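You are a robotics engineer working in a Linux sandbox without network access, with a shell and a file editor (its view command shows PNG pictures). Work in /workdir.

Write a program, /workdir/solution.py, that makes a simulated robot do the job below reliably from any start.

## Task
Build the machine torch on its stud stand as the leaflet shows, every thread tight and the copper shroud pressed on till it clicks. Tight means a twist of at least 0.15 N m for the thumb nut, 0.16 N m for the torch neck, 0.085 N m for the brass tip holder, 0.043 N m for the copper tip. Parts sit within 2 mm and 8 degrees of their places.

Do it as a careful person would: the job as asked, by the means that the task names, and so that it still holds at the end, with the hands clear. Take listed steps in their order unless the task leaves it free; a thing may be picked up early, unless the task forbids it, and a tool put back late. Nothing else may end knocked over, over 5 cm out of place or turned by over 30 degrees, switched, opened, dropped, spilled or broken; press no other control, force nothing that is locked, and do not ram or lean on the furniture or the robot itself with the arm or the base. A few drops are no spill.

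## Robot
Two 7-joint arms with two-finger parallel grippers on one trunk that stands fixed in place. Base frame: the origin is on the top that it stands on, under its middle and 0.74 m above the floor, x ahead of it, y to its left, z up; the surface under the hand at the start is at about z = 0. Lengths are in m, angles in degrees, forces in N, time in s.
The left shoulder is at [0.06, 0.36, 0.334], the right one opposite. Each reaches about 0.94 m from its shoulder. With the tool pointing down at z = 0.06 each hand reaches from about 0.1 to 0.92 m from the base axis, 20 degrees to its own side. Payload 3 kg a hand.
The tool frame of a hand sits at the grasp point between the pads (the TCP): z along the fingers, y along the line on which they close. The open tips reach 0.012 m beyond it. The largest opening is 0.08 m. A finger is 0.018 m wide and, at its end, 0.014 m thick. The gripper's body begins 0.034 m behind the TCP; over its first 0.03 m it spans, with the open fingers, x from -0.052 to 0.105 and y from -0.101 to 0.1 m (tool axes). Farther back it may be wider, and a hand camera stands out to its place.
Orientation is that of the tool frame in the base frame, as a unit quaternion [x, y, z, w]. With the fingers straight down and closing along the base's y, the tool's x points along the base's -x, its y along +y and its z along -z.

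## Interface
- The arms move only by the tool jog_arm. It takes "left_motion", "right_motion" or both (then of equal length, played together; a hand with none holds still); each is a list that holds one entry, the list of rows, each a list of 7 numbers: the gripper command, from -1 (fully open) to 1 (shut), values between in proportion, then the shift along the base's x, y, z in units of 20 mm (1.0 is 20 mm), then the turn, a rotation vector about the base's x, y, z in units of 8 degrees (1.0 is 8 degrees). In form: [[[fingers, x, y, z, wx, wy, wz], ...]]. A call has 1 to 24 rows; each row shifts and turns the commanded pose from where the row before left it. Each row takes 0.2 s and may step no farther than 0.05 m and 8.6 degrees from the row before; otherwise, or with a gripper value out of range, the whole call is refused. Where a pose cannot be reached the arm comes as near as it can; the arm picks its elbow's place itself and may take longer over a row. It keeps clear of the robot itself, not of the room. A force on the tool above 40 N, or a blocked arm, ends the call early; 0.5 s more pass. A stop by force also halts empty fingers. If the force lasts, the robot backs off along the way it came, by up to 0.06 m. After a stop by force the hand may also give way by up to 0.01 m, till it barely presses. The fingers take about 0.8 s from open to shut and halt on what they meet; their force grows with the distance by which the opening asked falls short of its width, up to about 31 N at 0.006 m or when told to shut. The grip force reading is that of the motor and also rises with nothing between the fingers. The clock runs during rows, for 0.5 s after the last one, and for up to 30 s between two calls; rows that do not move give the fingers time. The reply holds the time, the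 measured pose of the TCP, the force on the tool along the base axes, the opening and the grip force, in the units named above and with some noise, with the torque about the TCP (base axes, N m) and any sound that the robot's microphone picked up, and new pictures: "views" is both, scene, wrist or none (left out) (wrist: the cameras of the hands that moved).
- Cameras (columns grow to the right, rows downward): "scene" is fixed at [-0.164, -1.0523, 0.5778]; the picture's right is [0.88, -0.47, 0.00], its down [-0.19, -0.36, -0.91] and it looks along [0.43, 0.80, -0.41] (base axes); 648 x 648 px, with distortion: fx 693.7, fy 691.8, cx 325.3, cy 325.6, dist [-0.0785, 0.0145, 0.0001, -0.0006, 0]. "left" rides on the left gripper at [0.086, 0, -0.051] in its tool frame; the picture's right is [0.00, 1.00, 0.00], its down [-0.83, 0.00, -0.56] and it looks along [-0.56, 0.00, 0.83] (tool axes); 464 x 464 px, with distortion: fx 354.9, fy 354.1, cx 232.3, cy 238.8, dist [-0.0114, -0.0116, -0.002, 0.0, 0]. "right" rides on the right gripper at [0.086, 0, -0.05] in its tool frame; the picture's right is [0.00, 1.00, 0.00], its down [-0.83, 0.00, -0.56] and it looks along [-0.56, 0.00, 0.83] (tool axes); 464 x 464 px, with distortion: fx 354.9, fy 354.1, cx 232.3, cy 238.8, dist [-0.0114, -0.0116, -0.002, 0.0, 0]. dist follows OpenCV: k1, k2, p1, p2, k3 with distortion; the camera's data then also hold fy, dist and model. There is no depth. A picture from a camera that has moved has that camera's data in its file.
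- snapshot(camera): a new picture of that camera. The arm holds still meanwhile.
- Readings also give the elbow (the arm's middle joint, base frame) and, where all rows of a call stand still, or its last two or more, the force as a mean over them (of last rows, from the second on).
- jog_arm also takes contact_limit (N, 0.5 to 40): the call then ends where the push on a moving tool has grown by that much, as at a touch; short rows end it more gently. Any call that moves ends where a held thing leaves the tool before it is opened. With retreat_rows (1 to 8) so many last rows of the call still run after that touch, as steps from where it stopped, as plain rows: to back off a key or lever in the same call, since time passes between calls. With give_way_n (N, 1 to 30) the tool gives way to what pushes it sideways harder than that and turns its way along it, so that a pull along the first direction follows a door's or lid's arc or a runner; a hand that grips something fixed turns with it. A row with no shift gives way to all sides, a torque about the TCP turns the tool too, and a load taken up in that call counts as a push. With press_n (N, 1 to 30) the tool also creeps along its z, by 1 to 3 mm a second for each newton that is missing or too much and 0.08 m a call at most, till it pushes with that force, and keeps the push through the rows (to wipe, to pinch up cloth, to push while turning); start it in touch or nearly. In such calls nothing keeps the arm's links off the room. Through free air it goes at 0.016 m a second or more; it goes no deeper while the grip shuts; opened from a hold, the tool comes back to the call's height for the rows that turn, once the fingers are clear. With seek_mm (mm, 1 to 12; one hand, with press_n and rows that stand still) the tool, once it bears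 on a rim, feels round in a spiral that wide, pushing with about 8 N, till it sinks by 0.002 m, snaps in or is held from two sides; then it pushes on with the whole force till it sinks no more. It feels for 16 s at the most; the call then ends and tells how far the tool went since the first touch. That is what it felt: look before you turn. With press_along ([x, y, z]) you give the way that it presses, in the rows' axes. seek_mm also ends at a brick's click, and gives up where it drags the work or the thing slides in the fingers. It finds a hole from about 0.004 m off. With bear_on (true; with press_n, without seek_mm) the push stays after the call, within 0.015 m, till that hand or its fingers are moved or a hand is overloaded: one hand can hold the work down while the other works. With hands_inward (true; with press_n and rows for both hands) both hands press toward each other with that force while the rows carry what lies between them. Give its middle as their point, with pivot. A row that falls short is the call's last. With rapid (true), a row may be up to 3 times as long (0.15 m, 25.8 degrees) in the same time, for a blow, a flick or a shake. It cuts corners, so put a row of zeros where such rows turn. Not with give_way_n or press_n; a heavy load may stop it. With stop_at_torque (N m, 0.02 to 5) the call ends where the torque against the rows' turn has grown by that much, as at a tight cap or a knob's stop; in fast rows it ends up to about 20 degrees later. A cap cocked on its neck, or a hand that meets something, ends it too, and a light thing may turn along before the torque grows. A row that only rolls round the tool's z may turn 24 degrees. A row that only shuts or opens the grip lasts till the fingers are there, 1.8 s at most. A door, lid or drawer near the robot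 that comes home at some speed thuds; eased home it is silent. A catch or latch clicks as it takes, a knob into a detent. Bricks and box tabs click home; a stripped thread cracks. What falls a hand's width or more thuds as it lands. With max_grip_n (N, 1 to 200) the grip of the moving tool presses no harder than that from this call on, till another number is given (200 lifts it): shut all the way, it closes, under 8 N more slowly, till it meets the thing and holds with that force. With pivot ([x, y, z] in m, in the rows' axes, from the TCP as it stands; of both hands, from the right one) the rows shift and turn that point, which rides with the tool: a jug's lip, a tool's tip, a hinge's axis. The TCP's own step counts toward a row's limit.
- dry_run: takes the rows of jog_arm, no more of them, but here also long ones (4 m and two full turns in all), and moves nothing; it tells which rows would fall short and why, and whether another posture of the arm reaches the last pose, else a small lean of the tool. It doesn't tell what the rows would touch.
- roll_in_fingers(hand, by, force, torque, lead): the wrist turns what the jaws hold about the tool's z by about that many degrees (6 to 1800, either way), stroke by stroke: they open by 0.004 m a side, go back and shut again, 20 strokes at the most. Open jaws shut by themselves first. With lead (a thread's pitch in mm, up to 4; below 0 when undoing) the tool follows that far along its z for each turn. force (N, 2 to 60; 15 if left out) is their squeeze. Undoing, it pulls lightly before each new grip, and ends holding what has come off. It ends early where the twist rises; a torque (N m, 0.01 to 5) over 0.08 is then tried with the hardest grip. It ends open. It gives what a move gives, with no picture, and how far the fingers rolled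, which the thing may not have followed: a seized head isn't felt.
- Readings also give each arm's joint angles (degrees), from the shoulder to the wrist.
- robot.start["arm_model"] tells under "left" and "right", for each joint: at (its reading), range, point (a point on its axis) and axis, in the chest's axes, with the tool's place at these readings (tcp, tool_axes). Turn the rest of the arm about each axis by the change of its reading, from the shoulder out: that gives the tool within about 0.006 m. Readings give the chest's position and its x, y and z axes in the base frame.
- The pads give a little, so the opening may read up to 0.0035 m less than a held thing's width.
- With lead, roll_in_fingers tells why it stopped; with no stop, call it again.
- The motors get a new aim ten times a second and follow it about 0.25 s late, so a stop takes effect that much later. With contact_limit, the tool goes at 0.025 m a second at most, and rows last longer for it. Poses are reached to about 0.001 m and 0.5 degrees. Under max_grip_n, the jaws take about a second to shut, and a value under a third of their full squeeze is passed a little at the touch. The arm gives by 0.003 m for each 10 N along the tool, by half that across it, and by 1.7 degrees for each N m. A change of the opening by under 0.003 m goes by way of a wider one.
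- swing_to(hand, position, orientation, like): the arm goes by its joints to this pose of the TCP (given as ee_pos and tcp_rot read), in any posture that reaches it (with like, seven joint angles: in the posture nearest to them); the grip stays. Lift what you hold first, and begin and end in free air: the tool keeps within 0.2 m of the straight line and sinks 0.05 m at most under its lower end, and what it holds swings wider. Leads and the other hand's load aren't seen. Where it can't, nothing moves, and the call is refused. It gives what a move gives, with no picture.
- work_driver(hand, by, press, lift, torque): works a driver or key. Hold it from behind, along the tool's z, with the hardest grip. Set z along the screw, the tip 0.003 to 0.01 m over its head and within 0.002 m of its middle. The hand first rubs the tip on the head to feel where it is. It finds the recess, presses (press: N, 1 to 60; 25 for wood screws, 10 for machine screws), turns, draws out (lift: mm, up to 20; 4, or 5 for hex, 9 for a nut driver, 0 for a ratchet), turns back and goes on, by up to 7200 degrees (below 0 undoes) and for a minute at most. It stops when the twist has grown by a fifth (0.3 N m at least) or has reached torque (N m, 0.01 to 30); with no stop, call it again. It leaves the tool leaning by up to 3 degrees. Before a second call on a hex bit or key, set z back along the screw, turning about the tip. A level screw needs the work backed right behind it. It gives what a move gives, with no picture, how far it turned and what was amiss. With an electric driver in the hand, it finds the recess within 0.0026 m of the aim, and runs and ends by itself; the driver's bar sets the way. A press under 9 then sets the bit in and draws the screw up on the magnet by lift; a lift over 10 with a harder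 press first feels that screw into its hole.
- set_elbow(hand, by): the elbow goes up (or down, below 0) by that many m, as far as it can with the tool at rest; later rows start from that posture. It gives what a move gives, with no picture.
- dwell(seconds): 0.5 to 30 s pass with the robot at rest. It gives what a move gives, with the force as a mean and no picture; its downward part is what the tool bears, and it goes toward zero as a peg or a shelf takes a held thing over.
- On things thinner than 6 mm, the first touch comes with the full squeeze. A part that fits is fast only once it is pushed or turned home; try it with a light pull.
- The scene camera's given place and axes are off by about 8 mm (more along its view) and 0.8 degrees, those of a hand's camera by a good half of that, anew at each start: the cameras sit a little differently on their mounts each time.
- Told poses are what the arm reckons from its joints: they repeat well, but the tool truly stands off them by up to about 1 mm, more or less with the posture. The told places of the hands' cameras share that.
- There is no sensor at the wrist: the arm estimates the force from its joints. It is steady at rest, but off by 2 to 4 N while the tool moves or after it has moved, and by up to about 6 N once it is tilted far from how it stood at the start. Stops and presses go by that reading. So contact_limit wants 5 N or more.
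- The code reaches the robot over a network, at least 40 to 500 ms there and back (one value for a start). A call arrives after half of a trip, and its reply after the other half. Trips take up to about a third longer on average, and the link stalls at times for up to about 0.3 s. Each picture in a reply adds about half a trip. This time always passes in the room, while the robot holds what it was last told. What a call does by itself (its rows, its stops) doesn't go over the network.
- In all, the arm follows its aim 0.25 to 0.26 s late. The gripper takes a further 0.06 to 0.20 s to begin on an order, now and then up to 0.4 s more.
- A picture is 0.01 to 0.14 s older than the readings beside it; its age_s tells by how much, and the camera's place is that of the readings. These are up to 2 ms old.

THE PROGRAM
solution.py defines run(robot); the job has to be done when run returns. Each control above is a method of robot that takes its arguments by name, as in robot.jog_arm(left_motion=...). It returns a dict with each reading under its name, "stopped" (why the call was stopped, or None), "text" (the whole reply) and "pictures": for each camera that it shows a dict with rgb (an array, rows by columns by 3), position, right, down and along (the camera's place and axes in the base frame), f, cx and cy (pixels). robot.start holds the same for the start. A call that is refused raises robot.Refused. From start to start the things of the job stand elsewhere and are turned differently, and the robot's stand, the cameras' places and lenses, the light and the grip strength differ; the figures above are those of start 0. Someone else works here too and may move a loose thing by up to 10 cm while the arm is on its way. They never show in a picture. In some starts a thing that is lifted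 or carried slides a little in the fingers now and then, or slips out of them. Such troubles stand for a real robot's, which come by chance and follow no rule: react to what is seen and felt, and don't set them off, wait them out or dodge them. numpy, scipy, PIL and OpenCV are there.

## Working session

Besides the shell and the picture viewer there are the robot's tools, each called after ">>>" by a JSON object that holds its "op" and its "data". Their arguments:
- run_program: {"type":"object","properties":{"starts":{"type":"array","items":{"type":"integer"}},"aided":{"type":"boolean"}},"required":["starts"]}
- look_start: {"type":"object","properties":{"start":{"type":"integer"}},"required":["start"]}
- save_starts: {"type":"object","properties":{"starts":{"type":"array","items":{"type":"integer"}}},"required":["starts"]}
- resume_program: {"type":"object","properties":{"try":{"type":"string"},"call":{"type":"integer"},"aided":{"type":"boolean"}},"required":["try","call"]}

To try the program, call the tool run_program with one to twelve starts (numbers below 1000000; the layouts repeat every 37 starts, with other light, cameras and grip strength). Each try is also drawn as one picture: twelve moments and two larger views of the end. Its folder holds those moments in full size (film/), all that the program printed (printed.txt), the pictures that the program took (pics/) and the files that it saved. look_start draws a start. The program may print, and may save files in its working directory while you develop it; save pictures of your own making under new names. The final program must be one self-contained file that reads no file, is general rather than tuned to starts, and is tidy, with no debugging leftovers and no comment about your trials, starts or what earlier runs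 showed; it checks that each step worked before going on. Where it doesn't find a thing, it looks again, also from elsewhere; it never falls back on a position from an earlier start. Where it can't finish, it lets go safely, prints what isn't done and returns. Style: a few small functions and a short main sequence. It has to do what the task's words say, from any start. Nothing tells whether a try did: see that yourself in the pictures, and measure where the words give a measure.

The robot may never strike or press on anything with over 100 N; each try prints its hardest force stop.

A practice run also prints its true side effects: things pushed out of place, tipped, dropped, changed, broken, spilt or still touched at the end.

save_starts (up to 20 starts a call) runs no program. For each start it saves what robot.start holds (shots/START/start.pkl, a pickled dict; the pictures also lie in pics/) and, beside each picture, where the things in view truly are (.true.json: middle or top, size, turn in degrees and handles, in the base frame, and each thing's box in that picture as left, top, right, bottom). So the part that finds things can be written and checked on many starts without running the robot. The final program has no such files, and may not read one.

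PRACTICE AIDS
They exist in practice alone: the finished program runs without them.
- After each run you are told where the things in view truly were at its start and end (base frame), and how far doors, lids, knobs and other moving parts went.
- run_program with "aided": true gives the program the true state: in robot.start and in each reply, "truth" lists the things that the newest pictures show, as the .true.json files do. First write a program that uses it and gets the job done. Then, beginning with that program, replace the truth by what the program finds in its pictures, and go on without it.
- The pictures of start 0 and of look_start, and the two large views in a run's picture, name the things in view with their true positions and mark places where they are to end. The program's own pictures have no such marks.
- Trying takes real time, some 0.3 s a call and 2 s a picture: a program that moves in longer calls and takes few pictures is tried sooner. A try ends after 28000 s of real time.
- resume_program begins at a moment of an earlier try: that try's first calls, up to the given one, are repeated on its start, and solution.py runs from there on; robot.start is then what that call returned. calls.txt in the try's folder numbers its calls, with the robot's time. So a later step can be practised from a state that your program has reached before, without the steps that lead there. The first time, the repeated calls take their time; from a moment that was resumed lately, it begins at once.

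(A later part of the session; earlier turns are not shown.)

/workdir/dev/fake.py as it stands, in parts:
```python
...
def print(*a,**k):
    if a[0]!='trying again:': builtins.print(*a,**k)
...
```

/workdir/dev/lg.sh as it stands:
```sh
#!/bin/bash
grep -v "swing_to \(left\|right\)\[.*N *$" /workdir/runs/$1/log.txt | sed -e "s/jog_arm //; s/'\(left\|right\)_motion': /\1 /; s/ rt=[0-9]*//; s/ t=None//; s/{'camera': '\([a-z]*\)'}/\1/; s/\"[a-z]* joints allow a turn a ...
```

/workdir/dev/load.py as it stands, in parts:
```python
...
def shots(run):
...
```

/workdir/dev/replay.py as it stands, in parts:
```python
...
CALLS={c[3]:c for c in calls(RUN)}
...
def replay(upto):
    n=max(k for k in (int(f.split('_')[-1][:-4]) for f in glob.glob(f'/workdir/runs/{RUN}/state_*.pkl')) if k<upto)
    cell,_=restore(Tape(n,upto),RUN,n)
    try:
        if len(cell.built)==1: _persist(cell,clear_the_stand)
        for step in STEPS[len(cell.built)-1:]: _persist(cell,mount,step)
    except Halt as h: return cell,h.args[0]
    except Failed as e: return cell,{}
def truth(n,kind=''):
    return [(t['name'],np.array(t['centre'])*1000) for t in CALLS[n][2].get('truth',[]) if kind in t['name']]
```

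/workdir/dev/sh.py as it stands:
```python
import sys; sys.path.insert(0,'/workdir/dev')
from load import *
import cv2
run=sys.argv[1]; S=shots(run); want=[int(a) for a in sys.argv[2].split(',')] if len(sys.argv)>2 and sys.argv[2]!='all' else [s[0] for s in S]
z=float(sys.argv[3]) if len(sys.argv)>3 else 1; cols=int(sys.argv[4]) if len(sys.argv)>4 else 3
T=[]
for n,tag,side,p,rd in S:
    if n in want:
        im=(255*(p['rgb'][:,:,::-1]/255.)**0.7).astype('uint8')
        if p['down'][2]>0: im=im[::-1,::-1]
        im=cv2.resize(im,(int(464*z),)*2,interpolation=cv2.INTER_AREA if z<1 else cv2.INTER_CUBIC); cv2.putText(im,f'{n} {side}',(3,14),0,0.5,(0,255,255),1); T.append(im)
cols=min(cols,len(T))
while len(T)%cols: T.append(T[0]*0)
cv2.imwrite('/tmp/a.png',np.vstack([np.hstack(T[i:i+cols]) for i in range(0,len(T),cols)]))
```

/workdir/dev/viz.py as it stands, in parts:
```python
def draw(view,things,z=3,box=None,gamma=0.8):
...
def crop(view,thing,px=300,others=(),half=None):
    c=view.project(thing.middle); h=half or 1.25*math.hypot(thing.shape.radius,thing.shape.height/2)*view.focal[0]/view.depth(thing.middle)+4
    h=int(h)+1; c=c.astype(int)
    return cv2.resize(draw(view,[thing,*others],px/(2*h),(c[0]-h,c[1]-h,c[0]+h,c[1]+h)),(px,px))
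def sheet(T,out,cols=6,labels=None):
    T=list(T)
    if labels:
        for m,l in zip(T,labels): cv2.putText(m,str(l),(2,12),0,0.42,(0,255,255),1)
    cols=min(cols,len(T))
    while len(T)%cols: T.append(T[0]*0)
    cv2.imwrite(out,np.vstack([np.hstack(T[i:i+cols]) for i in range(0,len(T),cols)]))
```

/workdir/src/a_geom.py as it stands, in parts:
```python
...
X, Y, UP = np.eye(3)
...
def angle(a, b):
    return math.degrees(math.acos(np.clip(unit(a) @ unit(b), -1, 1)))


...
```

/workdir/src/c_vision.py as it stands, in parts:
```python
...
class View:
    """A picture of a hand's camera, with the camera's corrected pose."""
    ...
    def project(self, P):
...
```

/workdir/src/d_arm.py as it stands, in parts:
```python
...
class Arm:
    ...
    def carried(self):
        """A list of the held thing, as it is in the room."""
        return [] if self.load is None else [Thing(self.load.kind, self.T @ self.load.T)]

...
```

```bash
cd /workdir; dev/lg.sh 027_start24 230 | awk '/^#5[3-9][0-9] /,/^#640 /' | sed -e 's/ F=\[[^]]*\]//; s/p=\[[^]]*\]//' | cut -c1-190 | head -135
```

```text
#532 t=933.0 {left 1x[0.228, 0.0, 0.0, 0.0, 0.0, 0.0, 0.0]}  M=[0.02, 0.19, -0.12] g=0.0314 0.0N   
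#537 t=945.0 {left 1x[0.228, -0.0, -0.0, 0.0, 0.0, 0.0, -0.0]}  M=[0.13, -0.1, -0.13] g=0.0314 0.0N   
#539 snapshot left   
#541 t=952.6 {left 1x[0.228, -0.003, -0.02, -0.018, -0.021, -0.007, 0.018]}  M=[-0.05, 0.22, -0.15] g=0.0314 0.2N   
#542 snapshot left   
   home_in 0.47 0.36 [ 0.5  0.9 -0.8] [ 0.  -0.  -0.2]
#543 t=954.6 {left 2x[0.228, 0.012, 0.022, -1.144, 0.0, -0.0, -0.011]}  M=[-0.15, 0.19, -0.05] g=0.0314 0.0N   
#544 snapshot left   
   home_in 0.44 0.39 [ 0.4  0.9 -1.1] [-0.  -0.  -0.3]
#545 t=957.0 {left 1x[0.228, -0.005, 0.003, -0.916, -0.0, -0.0, -0.012], contact_limit: 10}  M=[0.04, 0.15, 0.0] g=0.0314 0.0N   
#546 t=958.4 {left 1x[0.228, 0.0, -0.0, -0.6, 0.0, 0.0, 0.0], contact_limit: 8}  M=[0.0, 0.02, -0.04] g=0.0314 0.0N   
   come_down [ 38.  13.  19. 146. -12.  22.  82.] height 5.07 base 0.43 [1.  0.6 0.1]
#547 t=960.7 {left 1x[1.0, 0.0, 0.0, 0.0, 0.0, 0.0, 0.0], max_grip_n: 14}  M=[0.06, 0.05, -0.18] g=0.021 12.6N   
#548 t=963.6 {left 10x[1.0, 0.0, -0.0, -0.003, 0.0, -0.0, -3.0], stop_at_torque: 0.15}  M=[0.06, -0.03, -0.03] g=0.021 12.2N   
#549 t=965.3 {left 1x[0.228, 0.0, 0.0, 0.0, 0.0, 0.0, 0.0]}  M=[0.08, -0.01, -0.04] g=0.031 0.0N   
#550 t=968.2 {left 10x[0.228, -0.0, 0.0, 0.0, -0.0, 0.0, 2.997]}  M=[0.07, 0.04, -0.09] g=0.031 0.0N   
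#551 snapshot left   
   stroke 240 height 4.67 0.51 [ 40.  13.  17. 146. -10.  22.  81.]
#552 t=970.0 {left 1x[0.228, -0.002, 0.006, 0.014, -0.0, -0.0, 0.029]}  M=[0.02, 0.1, -0.15] g=0.031 0.1N   
#553 t=971.8 {left 1x[1.0, 0.0, 0.0, 0.0, 0.0, 0.0, 0.0], max_grip_n: 14}  M=[0.09, 0.12, -0.1] g=0.021 12.3N   
#554 t=974.7 {left 10x[1.0, 0.0, -0.0, -0.003, 0.0, -0.0, -3.0], stop_at_torque: 0.15}  M=[-0.19, 0.12, -0.09] g=0.021 12.9N   
#555 t=976.6 {left 1x[0.228, 0.0, 0.0, 0.0, 0.0, 0.0, 0.0]}  M=[-0.07, 0.0, -0.06] g=0.031 0.1N   
#556 t=979.6 {left 10x[0.228, -0.0, 0.0, 0.0, -0.0, 0.0, 2.995]}  M=[0.08, -0.08, 0.01] g=0.031 0.1N   
#557 snapshot left   
   stroke 240 height 3.91 0.46 [ 40.  13.  17. 147. -10.  21.  81.]
#558 t=981.4 {left 1x[0.228, 0.0, -0.003, -0.005, 0.0, -0.0, 0.048]}  M=[0.09, 0.09, -0.12] g=0.031 0.0N   
#559 t=983.2 {left 1x[1.0, 0.0, 0.0, 0.0, 0.0, 0.0, 0.0], max_grip_n: 14}  M=[0.01, 0.17, -0.02] g=0.021 12.4N   
#560 t=986.1 {left 10x[1.0, 0.0, -0.0, -0.003, 0.0, -0.0, -3.0], stop_at_torque: 0.15}  M=[0.0, -0.01, 0.1] g=0.021 12.6N   
#561 t=988.3 {left 1x[0.228, 0.0, 0.0, 0.0, 0.0, 0.0, 0.0]}  M=[0.11, -0.04, 0.14] g=0.031 0.2N   
#562 t=991.2 {left 10x[0.228, -0.0, 0.0, 0.0, -0.0, 0.0, 3.0]}  M=[-0.08, 0.11, -0.16] g=0.031 0.1N   
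#563 snapshot left   
   stroke 240 height 3.34 0.46 [ 41.  13.  16. 147. -10.  21.  82.]
#564 t=993.0 {left 1x[0.228, -0.002, 0.006, 0.005, -0.0, -0.0, 0.002]}  M=[-0.03, 0.16, -0.09] g=0.031 0.2N   
#565 t=994.9 {left 1x[1.0, 0.0, 0.0, 0.0, 0.0, 0.0, 0.0], max_grip_n: 14}  M=[0.07, 0.25, -0.07] g=0.021 13.1N   
#566 t=997.7 {left 10x[1.0, 0.0, -0.0, -0.003, 0.0, -0.0, -3.0], stop_at_torque: 0.15}  M=[0.14, -0.03, 0.01] g=0.021 12.7N   
#567 t=999.0 {left 1x[0.228, 0.0, 0.0, 0.0, 0.0, 0.0, 0.0]}  M=[0.01, -0.16, 0.03] g=0.031 0.0N   
#568 t=1001.9 {left 10x[0.228, -0.0, 0.0, 0.0, -0.0, 0.0, 2.997]}  M=[-0.02, -0.09, -0.1] g=0.031 0.2N   
#569 snapshot left   
   stroke 240 height 2.76 0.48 [ 42.  13.  16. 147. -10.  21.  81.]
#570 t=1003.6 {left 1x[0.228, -0.001, 0.003, 0.004, -0.0, -0.0, 0.029]}  M=[0.12, -0.03, -0.08] g=0.031 0.1N   
#571 t=1005.5 {left 1x[1.0, 0.0, 0.0, 0.0, 0.0, 0.0, 0.0], max_grip_n: 14}  M=[0.02, 0.17, -0.08] g=0.021 13.0N   
#572 t=1008.4 {left 10x[1.0, 0.0, -0.0, -0.003, 0.0, -0.0, -3.0], stop_at_torque: 0.15}  M=[0.18, 0.03, -0.11] g=0.021 12.8N   
#573 t=1010.6 {left 1x[0.228, 0.0, 0.0, 0.0, 0.0, 0.0, 0.0]}  M=[0.08, -0.04, -0.04] g=0.031 0.1N   
#574 t=1013.5 {left 10x[0.228, -0.0, 0.0, 0.0, -0.0, 0.0, 2.997]}  M=[0.11, 0.01, -0.08] g=0.031 0.1N   
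#575 snapshot left   
   stroke 240 height 1.91 0.43 [ 42.  13.  16. 147. -10.  21.  81.]
#576 t=1015.2 {left 1x[0.228, 0.002, -0.008, -0.009, 0.0, -0.0, 0.034]}  M=[0.01, 0.03, -0.13] g=0.031 0.1N   
#577 t=1017.1 {left 1x[1.0, 0.0, 0.0, 0.0, 0.0, 0.0, 0.0], max_grip_n: 14}  M=[0.02, 0.0, -0.1] g=0.021 13.4N   
#578 t=1020.0 {left 10x[1.0, 0.0, -0.0, -0.003, 0.0, -0.0, -3.0], stop_at_torque: 0.15}  M=[0.02, 0.07, -0.11] g=0.021 12.9N   
#579 t=1021.7 {left 1x[0.228, 0.0, 0.0, 0.0, 0.0, 0.0, 0.0]}  M=[-0.03, 0.02, 0.0] g=0.031 0.0N   
#580 t=1024.7 {left 10x[0.228, -0.0, 0.0, 0.0, -0.0, 0.0, 2.998]}  M=[0.06, 0.13, 0.06] g=0.031 0.0N   
#581 snapshot left   
   stroke 240 height 1.49 0.45 [ 42.  14.  15. 147. -10.  20.  81.]
#582 t=1026.5 {left 1x[0.228, -0.003, 0.008, 0.012, -0.0, -0.0, 0.016]}  M=[0.01, 0.04, 0.09] g=0.031 0.0N   
#583 t=1028.3 {left 1x[1.0, 0.0, 0.0, 0.0, 0.0, 0.0, 0.0], max_grip_n: 14}  M=[0.18, 0.25, 0.09] g=0.0211 12.6N   
#584 t=1031.2 {left 10x[1.0, 0.0, -0.0, -0.003, 0.0, -0.0, -3.0], stop_at_torque: 0.15}  M=[0.09, 0.0, -0.14] g=0.021 13.0N   
#585 t=1033.1 {left 1x[0.228, 0.0, 0.0, 0.0, 0.0, 0.0, 0.0]}  M=[-0.07, -0.02, -0.11] g=0.031 0.1N   
#586 t=1036.0 {left 10x[0.228, -0.0, 0.0, 0.0, -0.0, 0.0, 2.998]}  M=[0.06, 0.18, -0.07] g=0.031 0.1N   
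#587 snapshot left   
   stroke 240 height 0.81 0.44 [ 43.  14.  15. 147.  -9.  20.  81.]
#588 t=1037.8 {left 1x[0.228, -0.0, -0.0, -0.0, -0.0, -0.0, 0.016]}  M=[0.08, 0.08, -0.07] g=0.031 0.1N   
#589 t=1039.7 {left 1x[1.0, 0.0, 0.0, 0.0, 0.0, 0.0, 0.0], max_grip_n: 14}  M=[0.09, 0.21, -0.08] g=0.0211 12.8N   
#590 t=1042.5 {left 10x[1.0, 0.0, -0.0, -0.003, 0.0, -0.0, -3.0], stop_at_torque: 0.15}  M=[-0.03, 0.08, -0.09] g=0.0211 13.2N   
#591 t=1044.2 {left 1x[0.228, 0.0, 0.0, 0.0, 0.0, 0.0, 0.0]}  M=[0.05, -0.06, -0.07] g=0.031 0.0N   
#592 t=1047.2 {left 10x[0.228, -0.0, 0.0, 0.0, -0.0, 0.0, 2.997]}  M=[-0.03, 0.26, -0.14] g=0.031 0.1N   
#593 snapshot left   
   stroke 240 height 0.36 0.5 [ 43.  14.  14. 146. -10.  20.  81.]
#594 t=1049.0 {left 1x[0.228, 0.0, -0.002, 0.011, 0.0, -0.0, 0.029]}  M=[0.1, 0.16, -0.13] g=0.031 0.1N   
#595 t=1050.8 {left 1x[1.0, 0.0, 0.0, 0.0, 0.0, 0.0, 0.0], max_grip_n: 14}  M=[0.09, 0.26, -0.11] g=0.0211 12.4N   
#596 t=1053.7 {left 10x[1.0, 0.0, -0.0, -0.003, 0.0, -0.0, -3.0], stop_at_torque: 0.15}  M=[-0.11, 0.04, 0.01] g=0.0211 12.3N   
#597 t=1055.6 {left 1x[0.228, 0.0, 0.0, 0.0, 0.0, 0.0, 0.0]}  M=[0.04, 0.13, -0.07] g=0.0311 0.0N   
#598 t=1058.7 {left 11x[0.228, -0.0, 0.0, 0.0, -0.0, 0.0, 2.728]}  M=[-0.01, 0.17, -0.01] g=0.0311 0.1N   
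#599 snapshot left   
   stroke 240 height -0.66 0.44 [ 44.  14.  14. 146.  -9.  20.  81.]
#600 t=1060.5 {left 1x[0.228, -0.001, 0.0, -0.018, -0.0, -0.0, -0.003]}  M=[0.07, 0.33, -0.04] g=0.0311 0.1N   
#601 t=1062.3 {left 1x[1.0, 0.0, 0.0, 0.0, 0.0, 0.0, 0.0], max_grip_n: 14}  M=[-0.1, 0.33, -0.11] g=0.0211 12.5N   
#602 t=1066.5 {left 10x[1.0, 0.0, -0.0, -0.003, 0.0, -0.0, -3.0], stop_at_torque: 0.15}  M=[-0.14, 0.14, -0.05] g=0.0212 13.2N   
#603 t=1068.2 {left 1x[0.228, 0.0, 0.0, 0.0, 0.0, 0.0, 0.0]}  M=[0.07, 0.07, 0.02] g=0.0311 0.1N   
#604 t=1071.3 {left 11x[0.228, -0.0, 0.0, 0.0, -0.0, 0.0, 2.732]}  M=[-0.1, 0.06, -0.06] g=0.0311 0.1N   
#605 snapshot left   
   stroke 240 height -0.59 0.46 [ 45.  14.  12. 146.  -9.  20.  81.]
#606 t=1073.1 {left 1x[0.228, 0.001, -0.002, 0.037, 0.0, -0.0, -0.048]}  M=[-0.06, 0.06, -0.1] g=0.0311 0.1N   
#607 t=1074.2 {left 1x[0.228, 0.0, 0.0, 0.0, 0.0, 0.0, 0.0]}  M=[-0.09, 0.04, -0.09] g=0.0311 0.1N   
#608 t=1075.6 {left 1x[1.0, 0.0, 0.0, 0.0, 0.0, 0.0, 0.0], max_grip_n: 31}  M=[0.17, 0.25, -0.13] g=0.0208 32.7N   
#609 t=1076.7 {left 1x[1.0, 0.0, -0.0, -0.001, 0.0, -0.0, -0.625]}  M=[-0.26, 0.09, 0.21] g=0.0209 32.9N   
#610 t=1077.8 {left 1x[1.0, 0.0, 0.0, 0.0, 0.0, 0.0, 0.0]}  M=[-0.04, 0.23, 0.07] g=0.0208 32.8N   
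#611 t=1078.9 {left 1x[1.0, 0.0, 0.0, 0.0, 0.0, 0.0, 0.0]}  M=[0.04, 0.36, 0.1] g=0.0208 33.0N   
#612 t=1080.0 {left 1x[1.0, 0.0, 0.0, 0.0, 0.0, 0.0, 0.0]}  M=[-0.13, 0.16, 0.02] g=0.0208 32.7N   
#613 t=1082.6 {left 1x[0.228, 0.0, 0.0, 0.0, 0.0, 0.0, 0.0]}  M=[-0.17, 0.14, -0.03] g=0.0308 0.1N   
#614 t=1083.7 {left 1x[0.228, 0.0, 0.0, 0.0, 0.0, 0.0, 0.0]}  M=[-0.1, 0.11, -0.05] g=0.0308 0.0N   
#615 t=1084.8 {left 1x[0.228, 0.0, 0.0, 0.0, 0.0, 0.0, 0.0]}  M=[-0.14, 0.13, -0.04] g=0.0308 0.0N   
#616 t=1085.9 {left 1x[0.228, 0.0, 0.0, 0.0, 0.0, 0.0, 0.0]}  M=[-0.08, 0.12, -0.04] g=0.0308 0.0N   
   twist 0.107 goal 0.22
#617 t=1087.2 {left 1x[1.0, 0.0, 0.0, 0.0, 0.0, 0.0, 0.0]}  M=[0.24, 0.07, -0.03] g=0.0208 32.7N   
#618 t=1088.2 {left 1x[1.0, 0.0, -0.0, -0.001, 0.0, -0.0, -0.625]}  M=[0.01, 0.14, 0.18] g=0.0208 33.1N   
#619 t=1089.3 {left 1x[1.0, 0.0, 0.0, 0.0, 0.0, 0.0, 0.0]}  M=[0.05, 0.06, 0.06] g=0.0208 32.8N   
#620 t=1090.4 {left 1x[1.0, 0.0, 0.0, 0.0, 0.0, 0.0, 0.0]}  M=[0.06, 0.16, 0.2] g=0.0208 33.0N   
#621 t=1091.5 {left 1x[1.0, 0.0, 0.0, 0.0, 0.0, 0.0, 0.0]}  M=[-0.21, 0.0, 0.11] g=0.0208 33.2N   
#622 t=1093.2 {left 1x[0.228, 0.0, 0.0, 0.0, 0.0, 0.0, 0.0]}  M=[-0.02, 0.23, -0.06] g=0.0308 0.0N   
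#623 t=1094.3 {left 1x[0.228, 0.0, 0.0, 0.0, 0.0, 0.0, 0.0]}  M=[-0.03, 0.27, -0.05] g=0.0308 0.1N   
#624 t=1095.4 {left 1x[0.228, 0.0, 0.0, 0.0, 0.0, 0.0, 0.0]}  M=[-0.06, 0.21, -0.05] g=0.0308 0.1N   
#625 t=1096.5 {left 1x[0.228, 0.0, 0.0, 0.0, 0.0, 0.0, 0.0]}  M=[-0.05, 0.18, -0.05] g=0.0308 0.1N   
   twist 0.173 goal 0.22
#626 t=1097.7 {left 1x[1.0, 0.0, 0.0, 0.0, 0.0, 0.0, 0.0]}  M=[-0.06, 0.04, 0.08] g=0.0208 32.8N   
#627 t=1098.8 {left 1x[1.0, 0.0, -0.0, -0.001, 0.0, -0.0, -0.625]}  M=[-0.19, 0.14, 0.23] g=0.0208 32.6N   
#628 t=1099.9 {left 1x[1.0, 0.0, 0.0, 0.0, 0.0, 0.0, 0.0]}  M=[0.08, 0.03, 0.12] g=0.0208 33.0N   
#629 t=1101.0 {left 1x[1.0, 0.0, 0.0, 0.0, 0.0, 0.0, 0.0]}  M=[0.13, -0.07, 0.05] g=0.0208 32.8N   
#630 t=1102.1 {left 1x[1.0, 0.0, 0.0, 0.0, 0.0, 0.0, 0.0]}  M=[0.07, -0.05, -0.05] g=0.0208 32.6N   
#631 t=1104.0 {left 1x[0.228, 0.0, 0.0, 0.0, 0.0, 0.0, 0.0]}  M=[0.07, -0.07, -0.11] g=0.0308 0.0N   
#632 t=1105.1 {left 1x[0.228, 0.0, 0.0, 0.0, 0.0, 0.0, 0.0]}  M=[0.1, -0.07, -0.08] g=0.0308 0.1N   
#633 t=1106.2 {left 1x[0.228, 0.0, 0.0, 0.0, 0.0, 0.0, 0.0]}  M=[0.05, -0.1, -0.07] g=0.0308 0.0N   
#634 t=1107.2 {left 1x[0.228, 0.0, 0.0, 0.0, 0.0, 0.0, 0.0]}  M=[0.06, -0.09, -0.06] g=0.0308 0.0N   
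   twist 0.11 goal 0.22
#635 t=1108.7 {left 1x[1.0, 0.0, 0.0, 0.0, 0.0, 0.0, 0.0]}  M=[-0.1, -0.04, -0.02] g=0.0208 33.6N   
#636 t=1109.8 {left 1x[1.0, 0.0, -0.0, -0.001, 0.0, -0.0, -0.625]}  M=[0.34, -0.13, 0.2] g=0.0209 33.3N   
#637 t=1110.9 {left 1x[1.0, 0.0, 0.0, 0.0, 0.0, 0.0, 0.0]}  M=[0.02, 0.06, 0.1] g=0.0209 33.3N   
#638 t=1112.0 {left 1x[1.0, 0.0, 0.0, 0.0, 0.0, 0.0, 0.0]}  M=[0.39, -0.23, 0.09] g=0.0209 32.9N   
#639 t=1113.1 {left 1x[1.0, 0.0, 0.0, 0.0, 0.0, 0.0, 0.0]}  M=[0.03, -0.23, 0.1] g=0.0209 32.7N   
#640 t=1114.8 {left 1x[0.228, 0.0, 0.0, 0.0, 0.0, 0.0, 0.0]}  M=[0.05, -0.12, -0.08] g=0.0309 0.1N   
```

```bash
cd /workdir; cat dev/load.py; grep -h roll_in_fingers runs/*/log.txt | cut -c1-420 | head -20; cat > /tmp/t1.py <<'E'
exec(open('/workdir/dev/replay.py').read())
for n in range(196,232):
    c=CALLS[n]
    if c[0]=='snapshot':
        r=c[2]; last=[CALLS[k][2] for k in range(n,0,-1) if 'right_ee_pos' in CALLS[k][2]][0]
        p=np.array(last['right_ee_pos']); R=Rotation.from_quat(last['right_tcp_rot']).as_matrix()
        for t in r.get('truth',[]):
            if 'spring' in t['name'] and 'housing' not in t['name'] and np.linalg.norm(np.array(t['centre'])-p)<0.1: print(n,p,t['centre'],((np.array(t['centre'])-p)@R*1000).round(1),{k:v for k,v in t.items() if k not in('centre','name','box')})
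E
python3 /tmp/t1.py 027
```

```text
import pickle,re,numpy as np
def calls(run):
    f=open(f'/workdir/runs/{run}/calls.pkl','rb'); L=[]
    while True:
        try: L.append(pickle.load(f))
        except (EOFError,pickle.UnpicklingError): return L
def shots(run):
    "snapshots: (call number, tag line, side, picture, readings)"
    L=calls(run); tags={}; tag=''
    for l in open(f'/workdir/runs/{run}/log.txt'):
        m=re.match(r'#(\d+) ',l)
        if m: tags[int(m.group(1))]=tag
        elif not l.startswith('#'): tag=l.strip()
    rd={}; out=[]
    for n,c in enumerate(L):
        name,kw,r=c[:3]
        if len(c)>3: n=c[3]
        if isinstance(r,str): continue
        rd={**rd,**r}
        if name=='snapshot': out.append((n,tags.get(n,''),kw['camera'],r['pictures'][kw['camera']],rd))
    return out
#315 t=576.4 rt=101 roll_in_fingers {'hand': 'left', 'by': 720, 'force': 15, 'torque': 0.17, 'lead': 1.0} p=[0.2901, -0.0268, 0.0959] F=[0.7, 0.2, -0.9] M=[0.1, 0.05, -0.12] g=0.0338 0.0N  {'fingers rolled': 720.0, 'strokes': 5} 
#317 t=626.0 rt=154 roll_in_fingers {'hand': 'left', 'by': 720, 'force': 15, 'torque': 0.17, 'lead': 1.0} p=[0.2901, -0.0275, 0.0954] F=[-0.9, 0.5, -0.5] M=[0.07, -0.11, -0.06] g=0.0328 0.0N  {'fingers rolled': 720.0, 'strokes': 5} 
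#353 t=654.7 rt=122 roll_in_fingers {'hand': 'left', 'by': 1800, 'force': 15, 'torque': 0.18, 'lead': 1.0} p=[0.2903, -0.0274, 0.0862] F=[0.9, 0.7, -0.6] M=[-0.07, 0.08, -0.22] g=0.033 0.0N  {'fingers rolled': 1040.0, 'strokes': 7} 
197 [0.3677 0.13   0.1027] [0.367, 0.13, 0.012] [ 0.2  0.5 90.7] {'size': [0.012, 0.012, 0.024], 'yaw': 51.0, 'tilt': 0, 'foot_top_z': [0.0, 0.024]}
200 [0.3677 0.1296 0.1034] [0.367, 0.13, 0.012] [ 0.9 -0.1 91.4] {'size': [0.012, 0.012, 0.024], 'yaw': 51.0, 'tilt': 0, 'foot_top_z': [0.0, 0.024]}
202 [0.3676 0.1301 0.0584] [0.367, 0.13, 0.012] [ 0.5 -0.4 46.4] {'size': [0.012, 0.012, 0.024], 'yaw': 51.0, 'tilt': 0, 'foot_top_z': [0.0, 0.024]}
208 [0.3678 0.1297 0.0837] [0.367, 0.131, 0.067] [ 1.3  0.9 16.7] {'size': [0.012, 0.012, 0.024], 'yaw': 49.0, 'tilt': 1, 'foot_top_z': [0.055, 0.079]}
212 [0.303  0.0013 0.1331] [0.302, 0.002, 0.115] [ 1.2  0.1 18.1] {'size': [0.012, 0.012, 0.024], 'yaw': 34.0, 'tilt': 0, 'foot_top_z': [0.103, 0.126]}
215 [0.3022 0.0018 0.1335] [0.302, 0.001, 0.115] [ 0.6 -0.4 18.5] {'size': [0.012, 0.012, 0.024], 'yaw': 114.0, 'tilt': 0, 'foot_top_z': [0.103, 0.127]}
218 [0.3037 0.0015 0.0841] [0.301, -0.001, 0.066] [ 0.9  0.  18.4] {'size': [0.012, 0.012, 0.024], 'yaw': 114.0, 'tilt': 8, 'foot_top_z': [0.053, 0.079]}
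224 [0.3062 0.0041 0.0631] [0.303, 0.001, 0.047] [ 2.  -0.2 16.6] {'size': [0.012, 0.012, 0.024], 'yaw': 114.0, 'tilt': 16, 'foot_top_z': [0.033, 0.06]}
228 [0.3128 0.009  0.1221] [0.301, 0.0, 0.046] [ 3.3  0.6 77.5] {'size': [0.012, 0.012, 0.024], 'yaw': 112.0, 'tilt': 0, 'foot_top_z': [0.034, 0.058]}
230 [ 0.2981 -0.002   0.1257] [0.301, 0.0, 0.046] [-1.  -0.  79.8] {'size': [0.012, 0.012, 0.024], 'yaw': 112.0, 'tilt': 0, 'foot_top_z': [0.034, 0.058]}
```

```bash
cd /workdir; cat > dev/inhand.py <<'E'
import sys,glob,os; sys.path.insert(0,'/workdir/dev')
from load import *
from scipy.spatial.transform import Rotation
np.set_printoptions(suppress=True)
for run in sorted(glob.glob(f'/workdir/runs/{sys.argv[1]}*')):
  run=os.path.basename(run); prev=None; print(run)
  for n,tag,side,p,rd in shots(run):
    if rd[side+'_grasp_force']<5: continue
    P=np.array(rd[side+'_ee_pos']); R=Rotation.from_quat(rd[side+'_tcp_rot']).as_matrix()
    T=[t for t in rd.get('truth',[]) if np.linalg.norm(np.array(t['centre'])-P)<0.05]
    if not T: continue
    t=min(T,key=lambda t:np.linalg.norm(np.array(t['centre'])-P))
    if t['name']!=prev: print('\n',t['name'][-8:],end=' '); prev=t['name']
    print(f"#{n}{side[0]}",*((np.array(t['centre'])-P)@R*1000).round().astype(int),f"t{t['tilt']}/{np.degrees(np.arccos(-R[2,2])):.0f}",end=' | ')
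E
python3 dev/inhand.py 027; python3 dev/sh.py 027_start24 208,215,218,224,253,292,352,394 1 4
```

```text
027_start24

 ng plate #125r -15 0 6 t0/0 | #130r -14 0 6 t0/0 | #133r -15 0 6 t0/0 | #136r -14 1 6 t0/0 | 
  housing #165r -14 -1 7 t0/0 | #171r -14 0 6 t1/0 | #174r -15 0 7 t0/0 | #177r -15 0 6 t0/0 | #183r -14 0 7 t0/0 | 
 e spring #208r 1 1 17 t1/0 | #212r 1 0 18 t0/0 | #215r 1 0 19 t0/0 | #218r 1 0 18 t8/9 | #224r 2 0 17 t16/9 | #258l 3 1 16 t1/10 | #282l 0 0 12 t0/0 | #287l 1 0 13 t0/0 | #290l 1 -1 13 t0/0 | #293l 0 -1 13 t8/8 | #299l 1 0 11 t13/8 | #345l -1 0 13 t0/0 | #349l -1 -1 13 t13/13 | #352l -1 0 13 t14/13 | #355l -1 0 12 t14/13 | #361l -1 0 12 t14/13 | #385l -1 1 12 t0/0 | #393l 1 0 12 t138/138 | #412r 0 0 15 t138/40 | #417r 0 -1 15 t172/7 | #420r 0 0 16 t173/6 | #423r 0 0 15 t165/14 | #429r 2 0 11 t154/15 | #434r 2 0 10 t153/15 | 
 ck plate #471r 0 0 2 t0/0 | #476r 1 1 2 t0/0 | #479r 1 0 6 t0/0 | #482r 0 0 6 t0/0 | 
 humb nut #509r -1 0 8 t0/0 | #514r 0 0 11 t4/4 | #517r 0 0 11 t5/4 | #520r 0 0 11 t4/4 | #786l 0 0 8 t0/10 | #791l 0 0 7 t13/10 | #794l -1 -1 8 t0/10 | #797l -1 -1 7 t0/10 | 
 rch neck #952l 0 0 27 t0/0 | #957l 0 0 27 t1/1 | #960l -1 1 28 t0/0 | #963l 0 0 27 t0/0 | 
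 tor ring #1057r 0 0 9 t0/0 | #1063r 0 0 9 t0/0 | #1066r 0 0 8 t0/0 | #1069r 0 0 9 t0/0 | 
 p holder #1096r 0 0 6 t0/0 | #1101r 0 0 7 t0/0 | #1104r 0 0 6 t0/0 | #1107r -1 0 7 t0/0 | 
 diffuser #1247l 0 1 7 t0/0 | #1252l -1 -1 7 t0/0 | #1255l -1 0 7 t0/0 | #1258l -1 0 7 t0/0 | 
 pper tip #1285l 0 0 6 t0/0 | #1290l -1 -1 5 t0/0 | #1293l -2 0 5 t0/1 | #1296l -1 0 5 t0/0 | 
 r shroud #1482l -1 -1 6 t0/10 | #1487l 0 0 7 t13/10 | #1490l 0 0 7 t1/10 | #1493l 0 0 6 t1/10 | 
```

View /tmp/a.png

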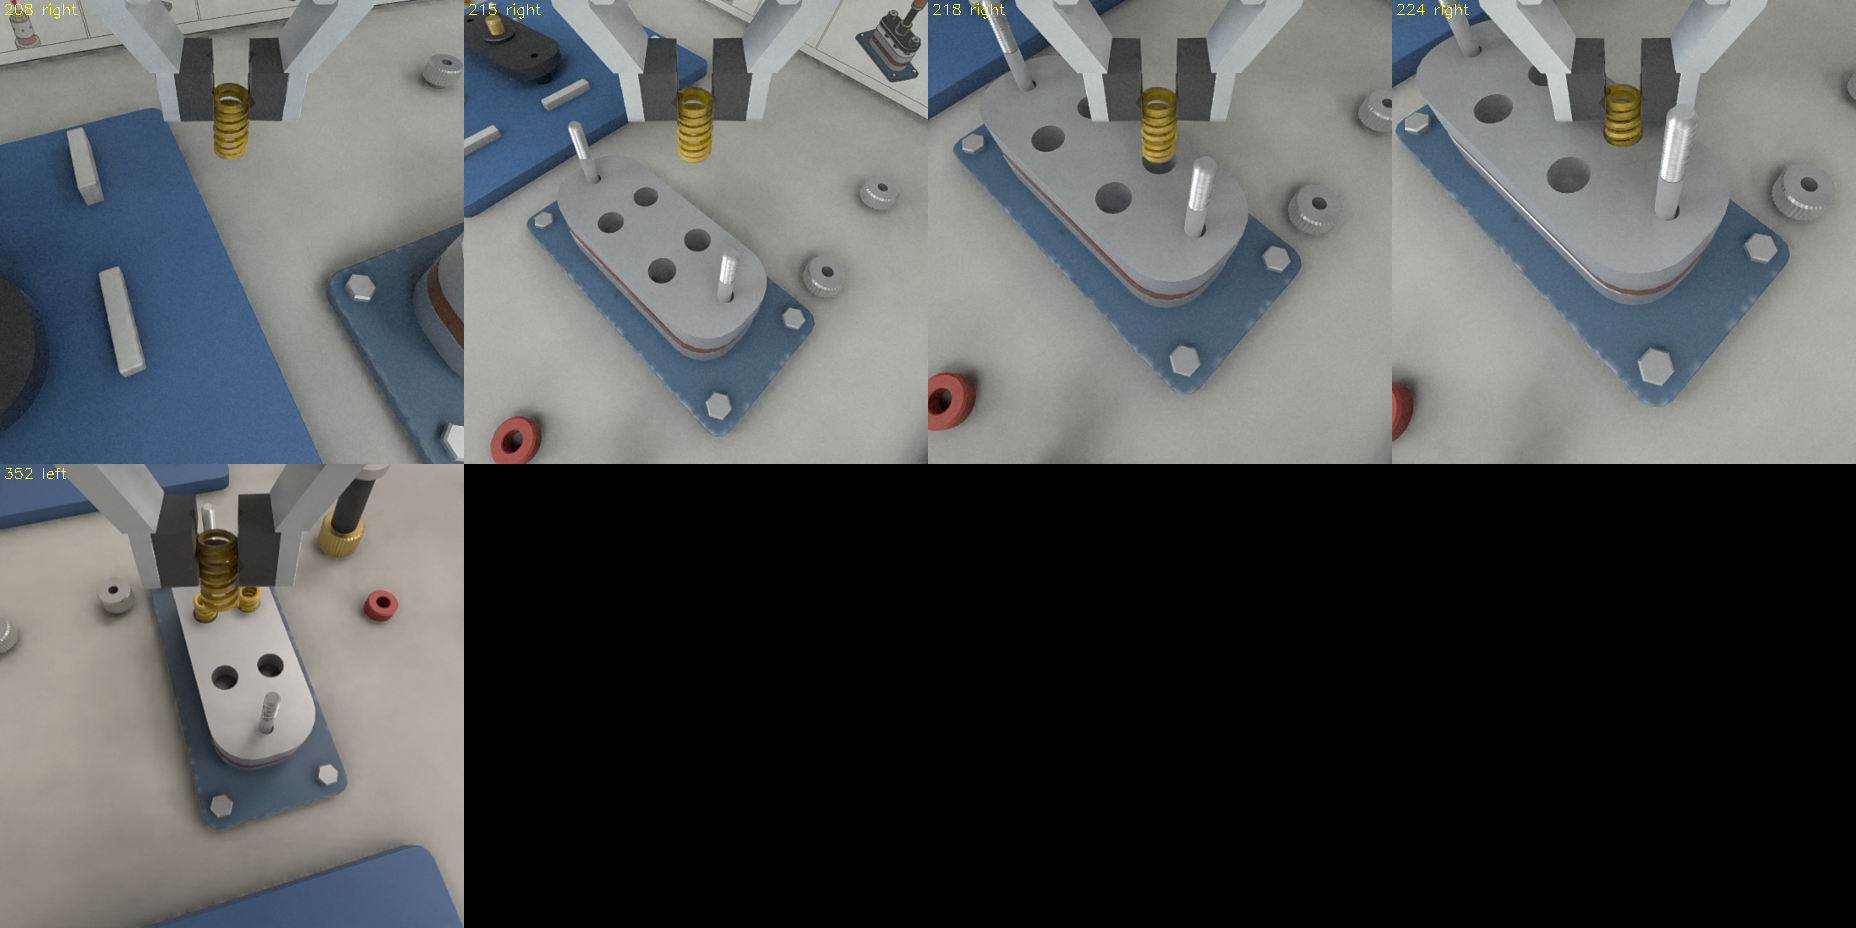

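```bash
cd /workdir; cat > /tmp/t2.py <<'E'
exec(open('/workdir/dev/replay.py').read())
T=[]
for n in (208,215,282,290,345,385):
    cell,F=replay(n-1); 
    arm=F['look']['arm']; v=View(CALLS[n][2]['pictures'][arm.side],arm); k=arm.carried[0]
    print(n,k.middle*1000,angle(k.axis,UP),truth(n,'die')[:4],arm.T[:3,3])
    T.append(crop(v,k,400))
    T.append(cv2.resize(draw(v,[],8,(v.project(k.middle)[0]-50,v.project(k.middle)[1]-50,v.project(k.middle)[0]+50,v.project(k.middle)[1]+50)),(400,400)))
sheet(T,'/tmp/a.png',4)
E
python3 /tmp/t2.py 027
```

```text
208 [367.4878 129.5564  67.3067] 0.1146272737702229 [('die spring', array([367., 131.,  67.])), ('die spring', array([485., 312.,  12.])), ('die spring', array([365., 439.,  12.])), ('die spring', array([249., 441.,  12.]))] [0.3678 0.1297 0.0837]
215 [301.5378   1.9738 117.1067] 0.3803108981343398 [('die spring', array([302.,   1., 115.])), ('die spring', array([485., 312.,  12.])), ('die spring', array([365., 439.,  12.])), ('die spring', array([249., 441.,  12.]))] [0.3022 0.0018 0.1335]
trying again: the hand finds no way to set the die spring down
282 [365.0521 440.1953  56.1254] 2.2588727439225506e-06 [('die spring', array([301.,   0.,  46.])), ('die spring', array([485., 312.,  12.])), ('die spring', array([365., 440.,  57.])), ('die spring', array([417., 330.,  24.]))] [0.3648 0.4404 0.0694]
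trying again: the hand finds no way to set the die spring down
290 [279.1864   2.2361 117.7255] 0.14887075826707047 [('die spring', array([301.,   0.,  46.])), ('die spring', array([485., 312.,  12.])), ('die spring', array([278.,   2., 118.])), ('die spring', array([417., 330.,  24.]))] [0.2792 0.0022 0.131 ]
trying again: the die spring is not where it was
trying again: the die spring is not where it was
345 [482.3026 219.5496  56.2535] 0.0 [('die spring', array([301.,   1.,  46.])), ('die spring', array([483., 219.,  57.])), ('die spring', array([278.,   2.,  46.])), ('die spring', array([417., 330.,  24.]))] [0.4819 0.2196 0.0696]
385 [416.6955 330.6911  67.7258] 1.4787793334710982e-06 [('die spring', array([301.,   1.,  46.])), ('die spring', array([301.,  39.,  46.])), ('die spring', array([278.,   2.,  46.])), ('die spring', array([418., 330.,  69.]))] [0.4169 0.3304 0.081 ]
```

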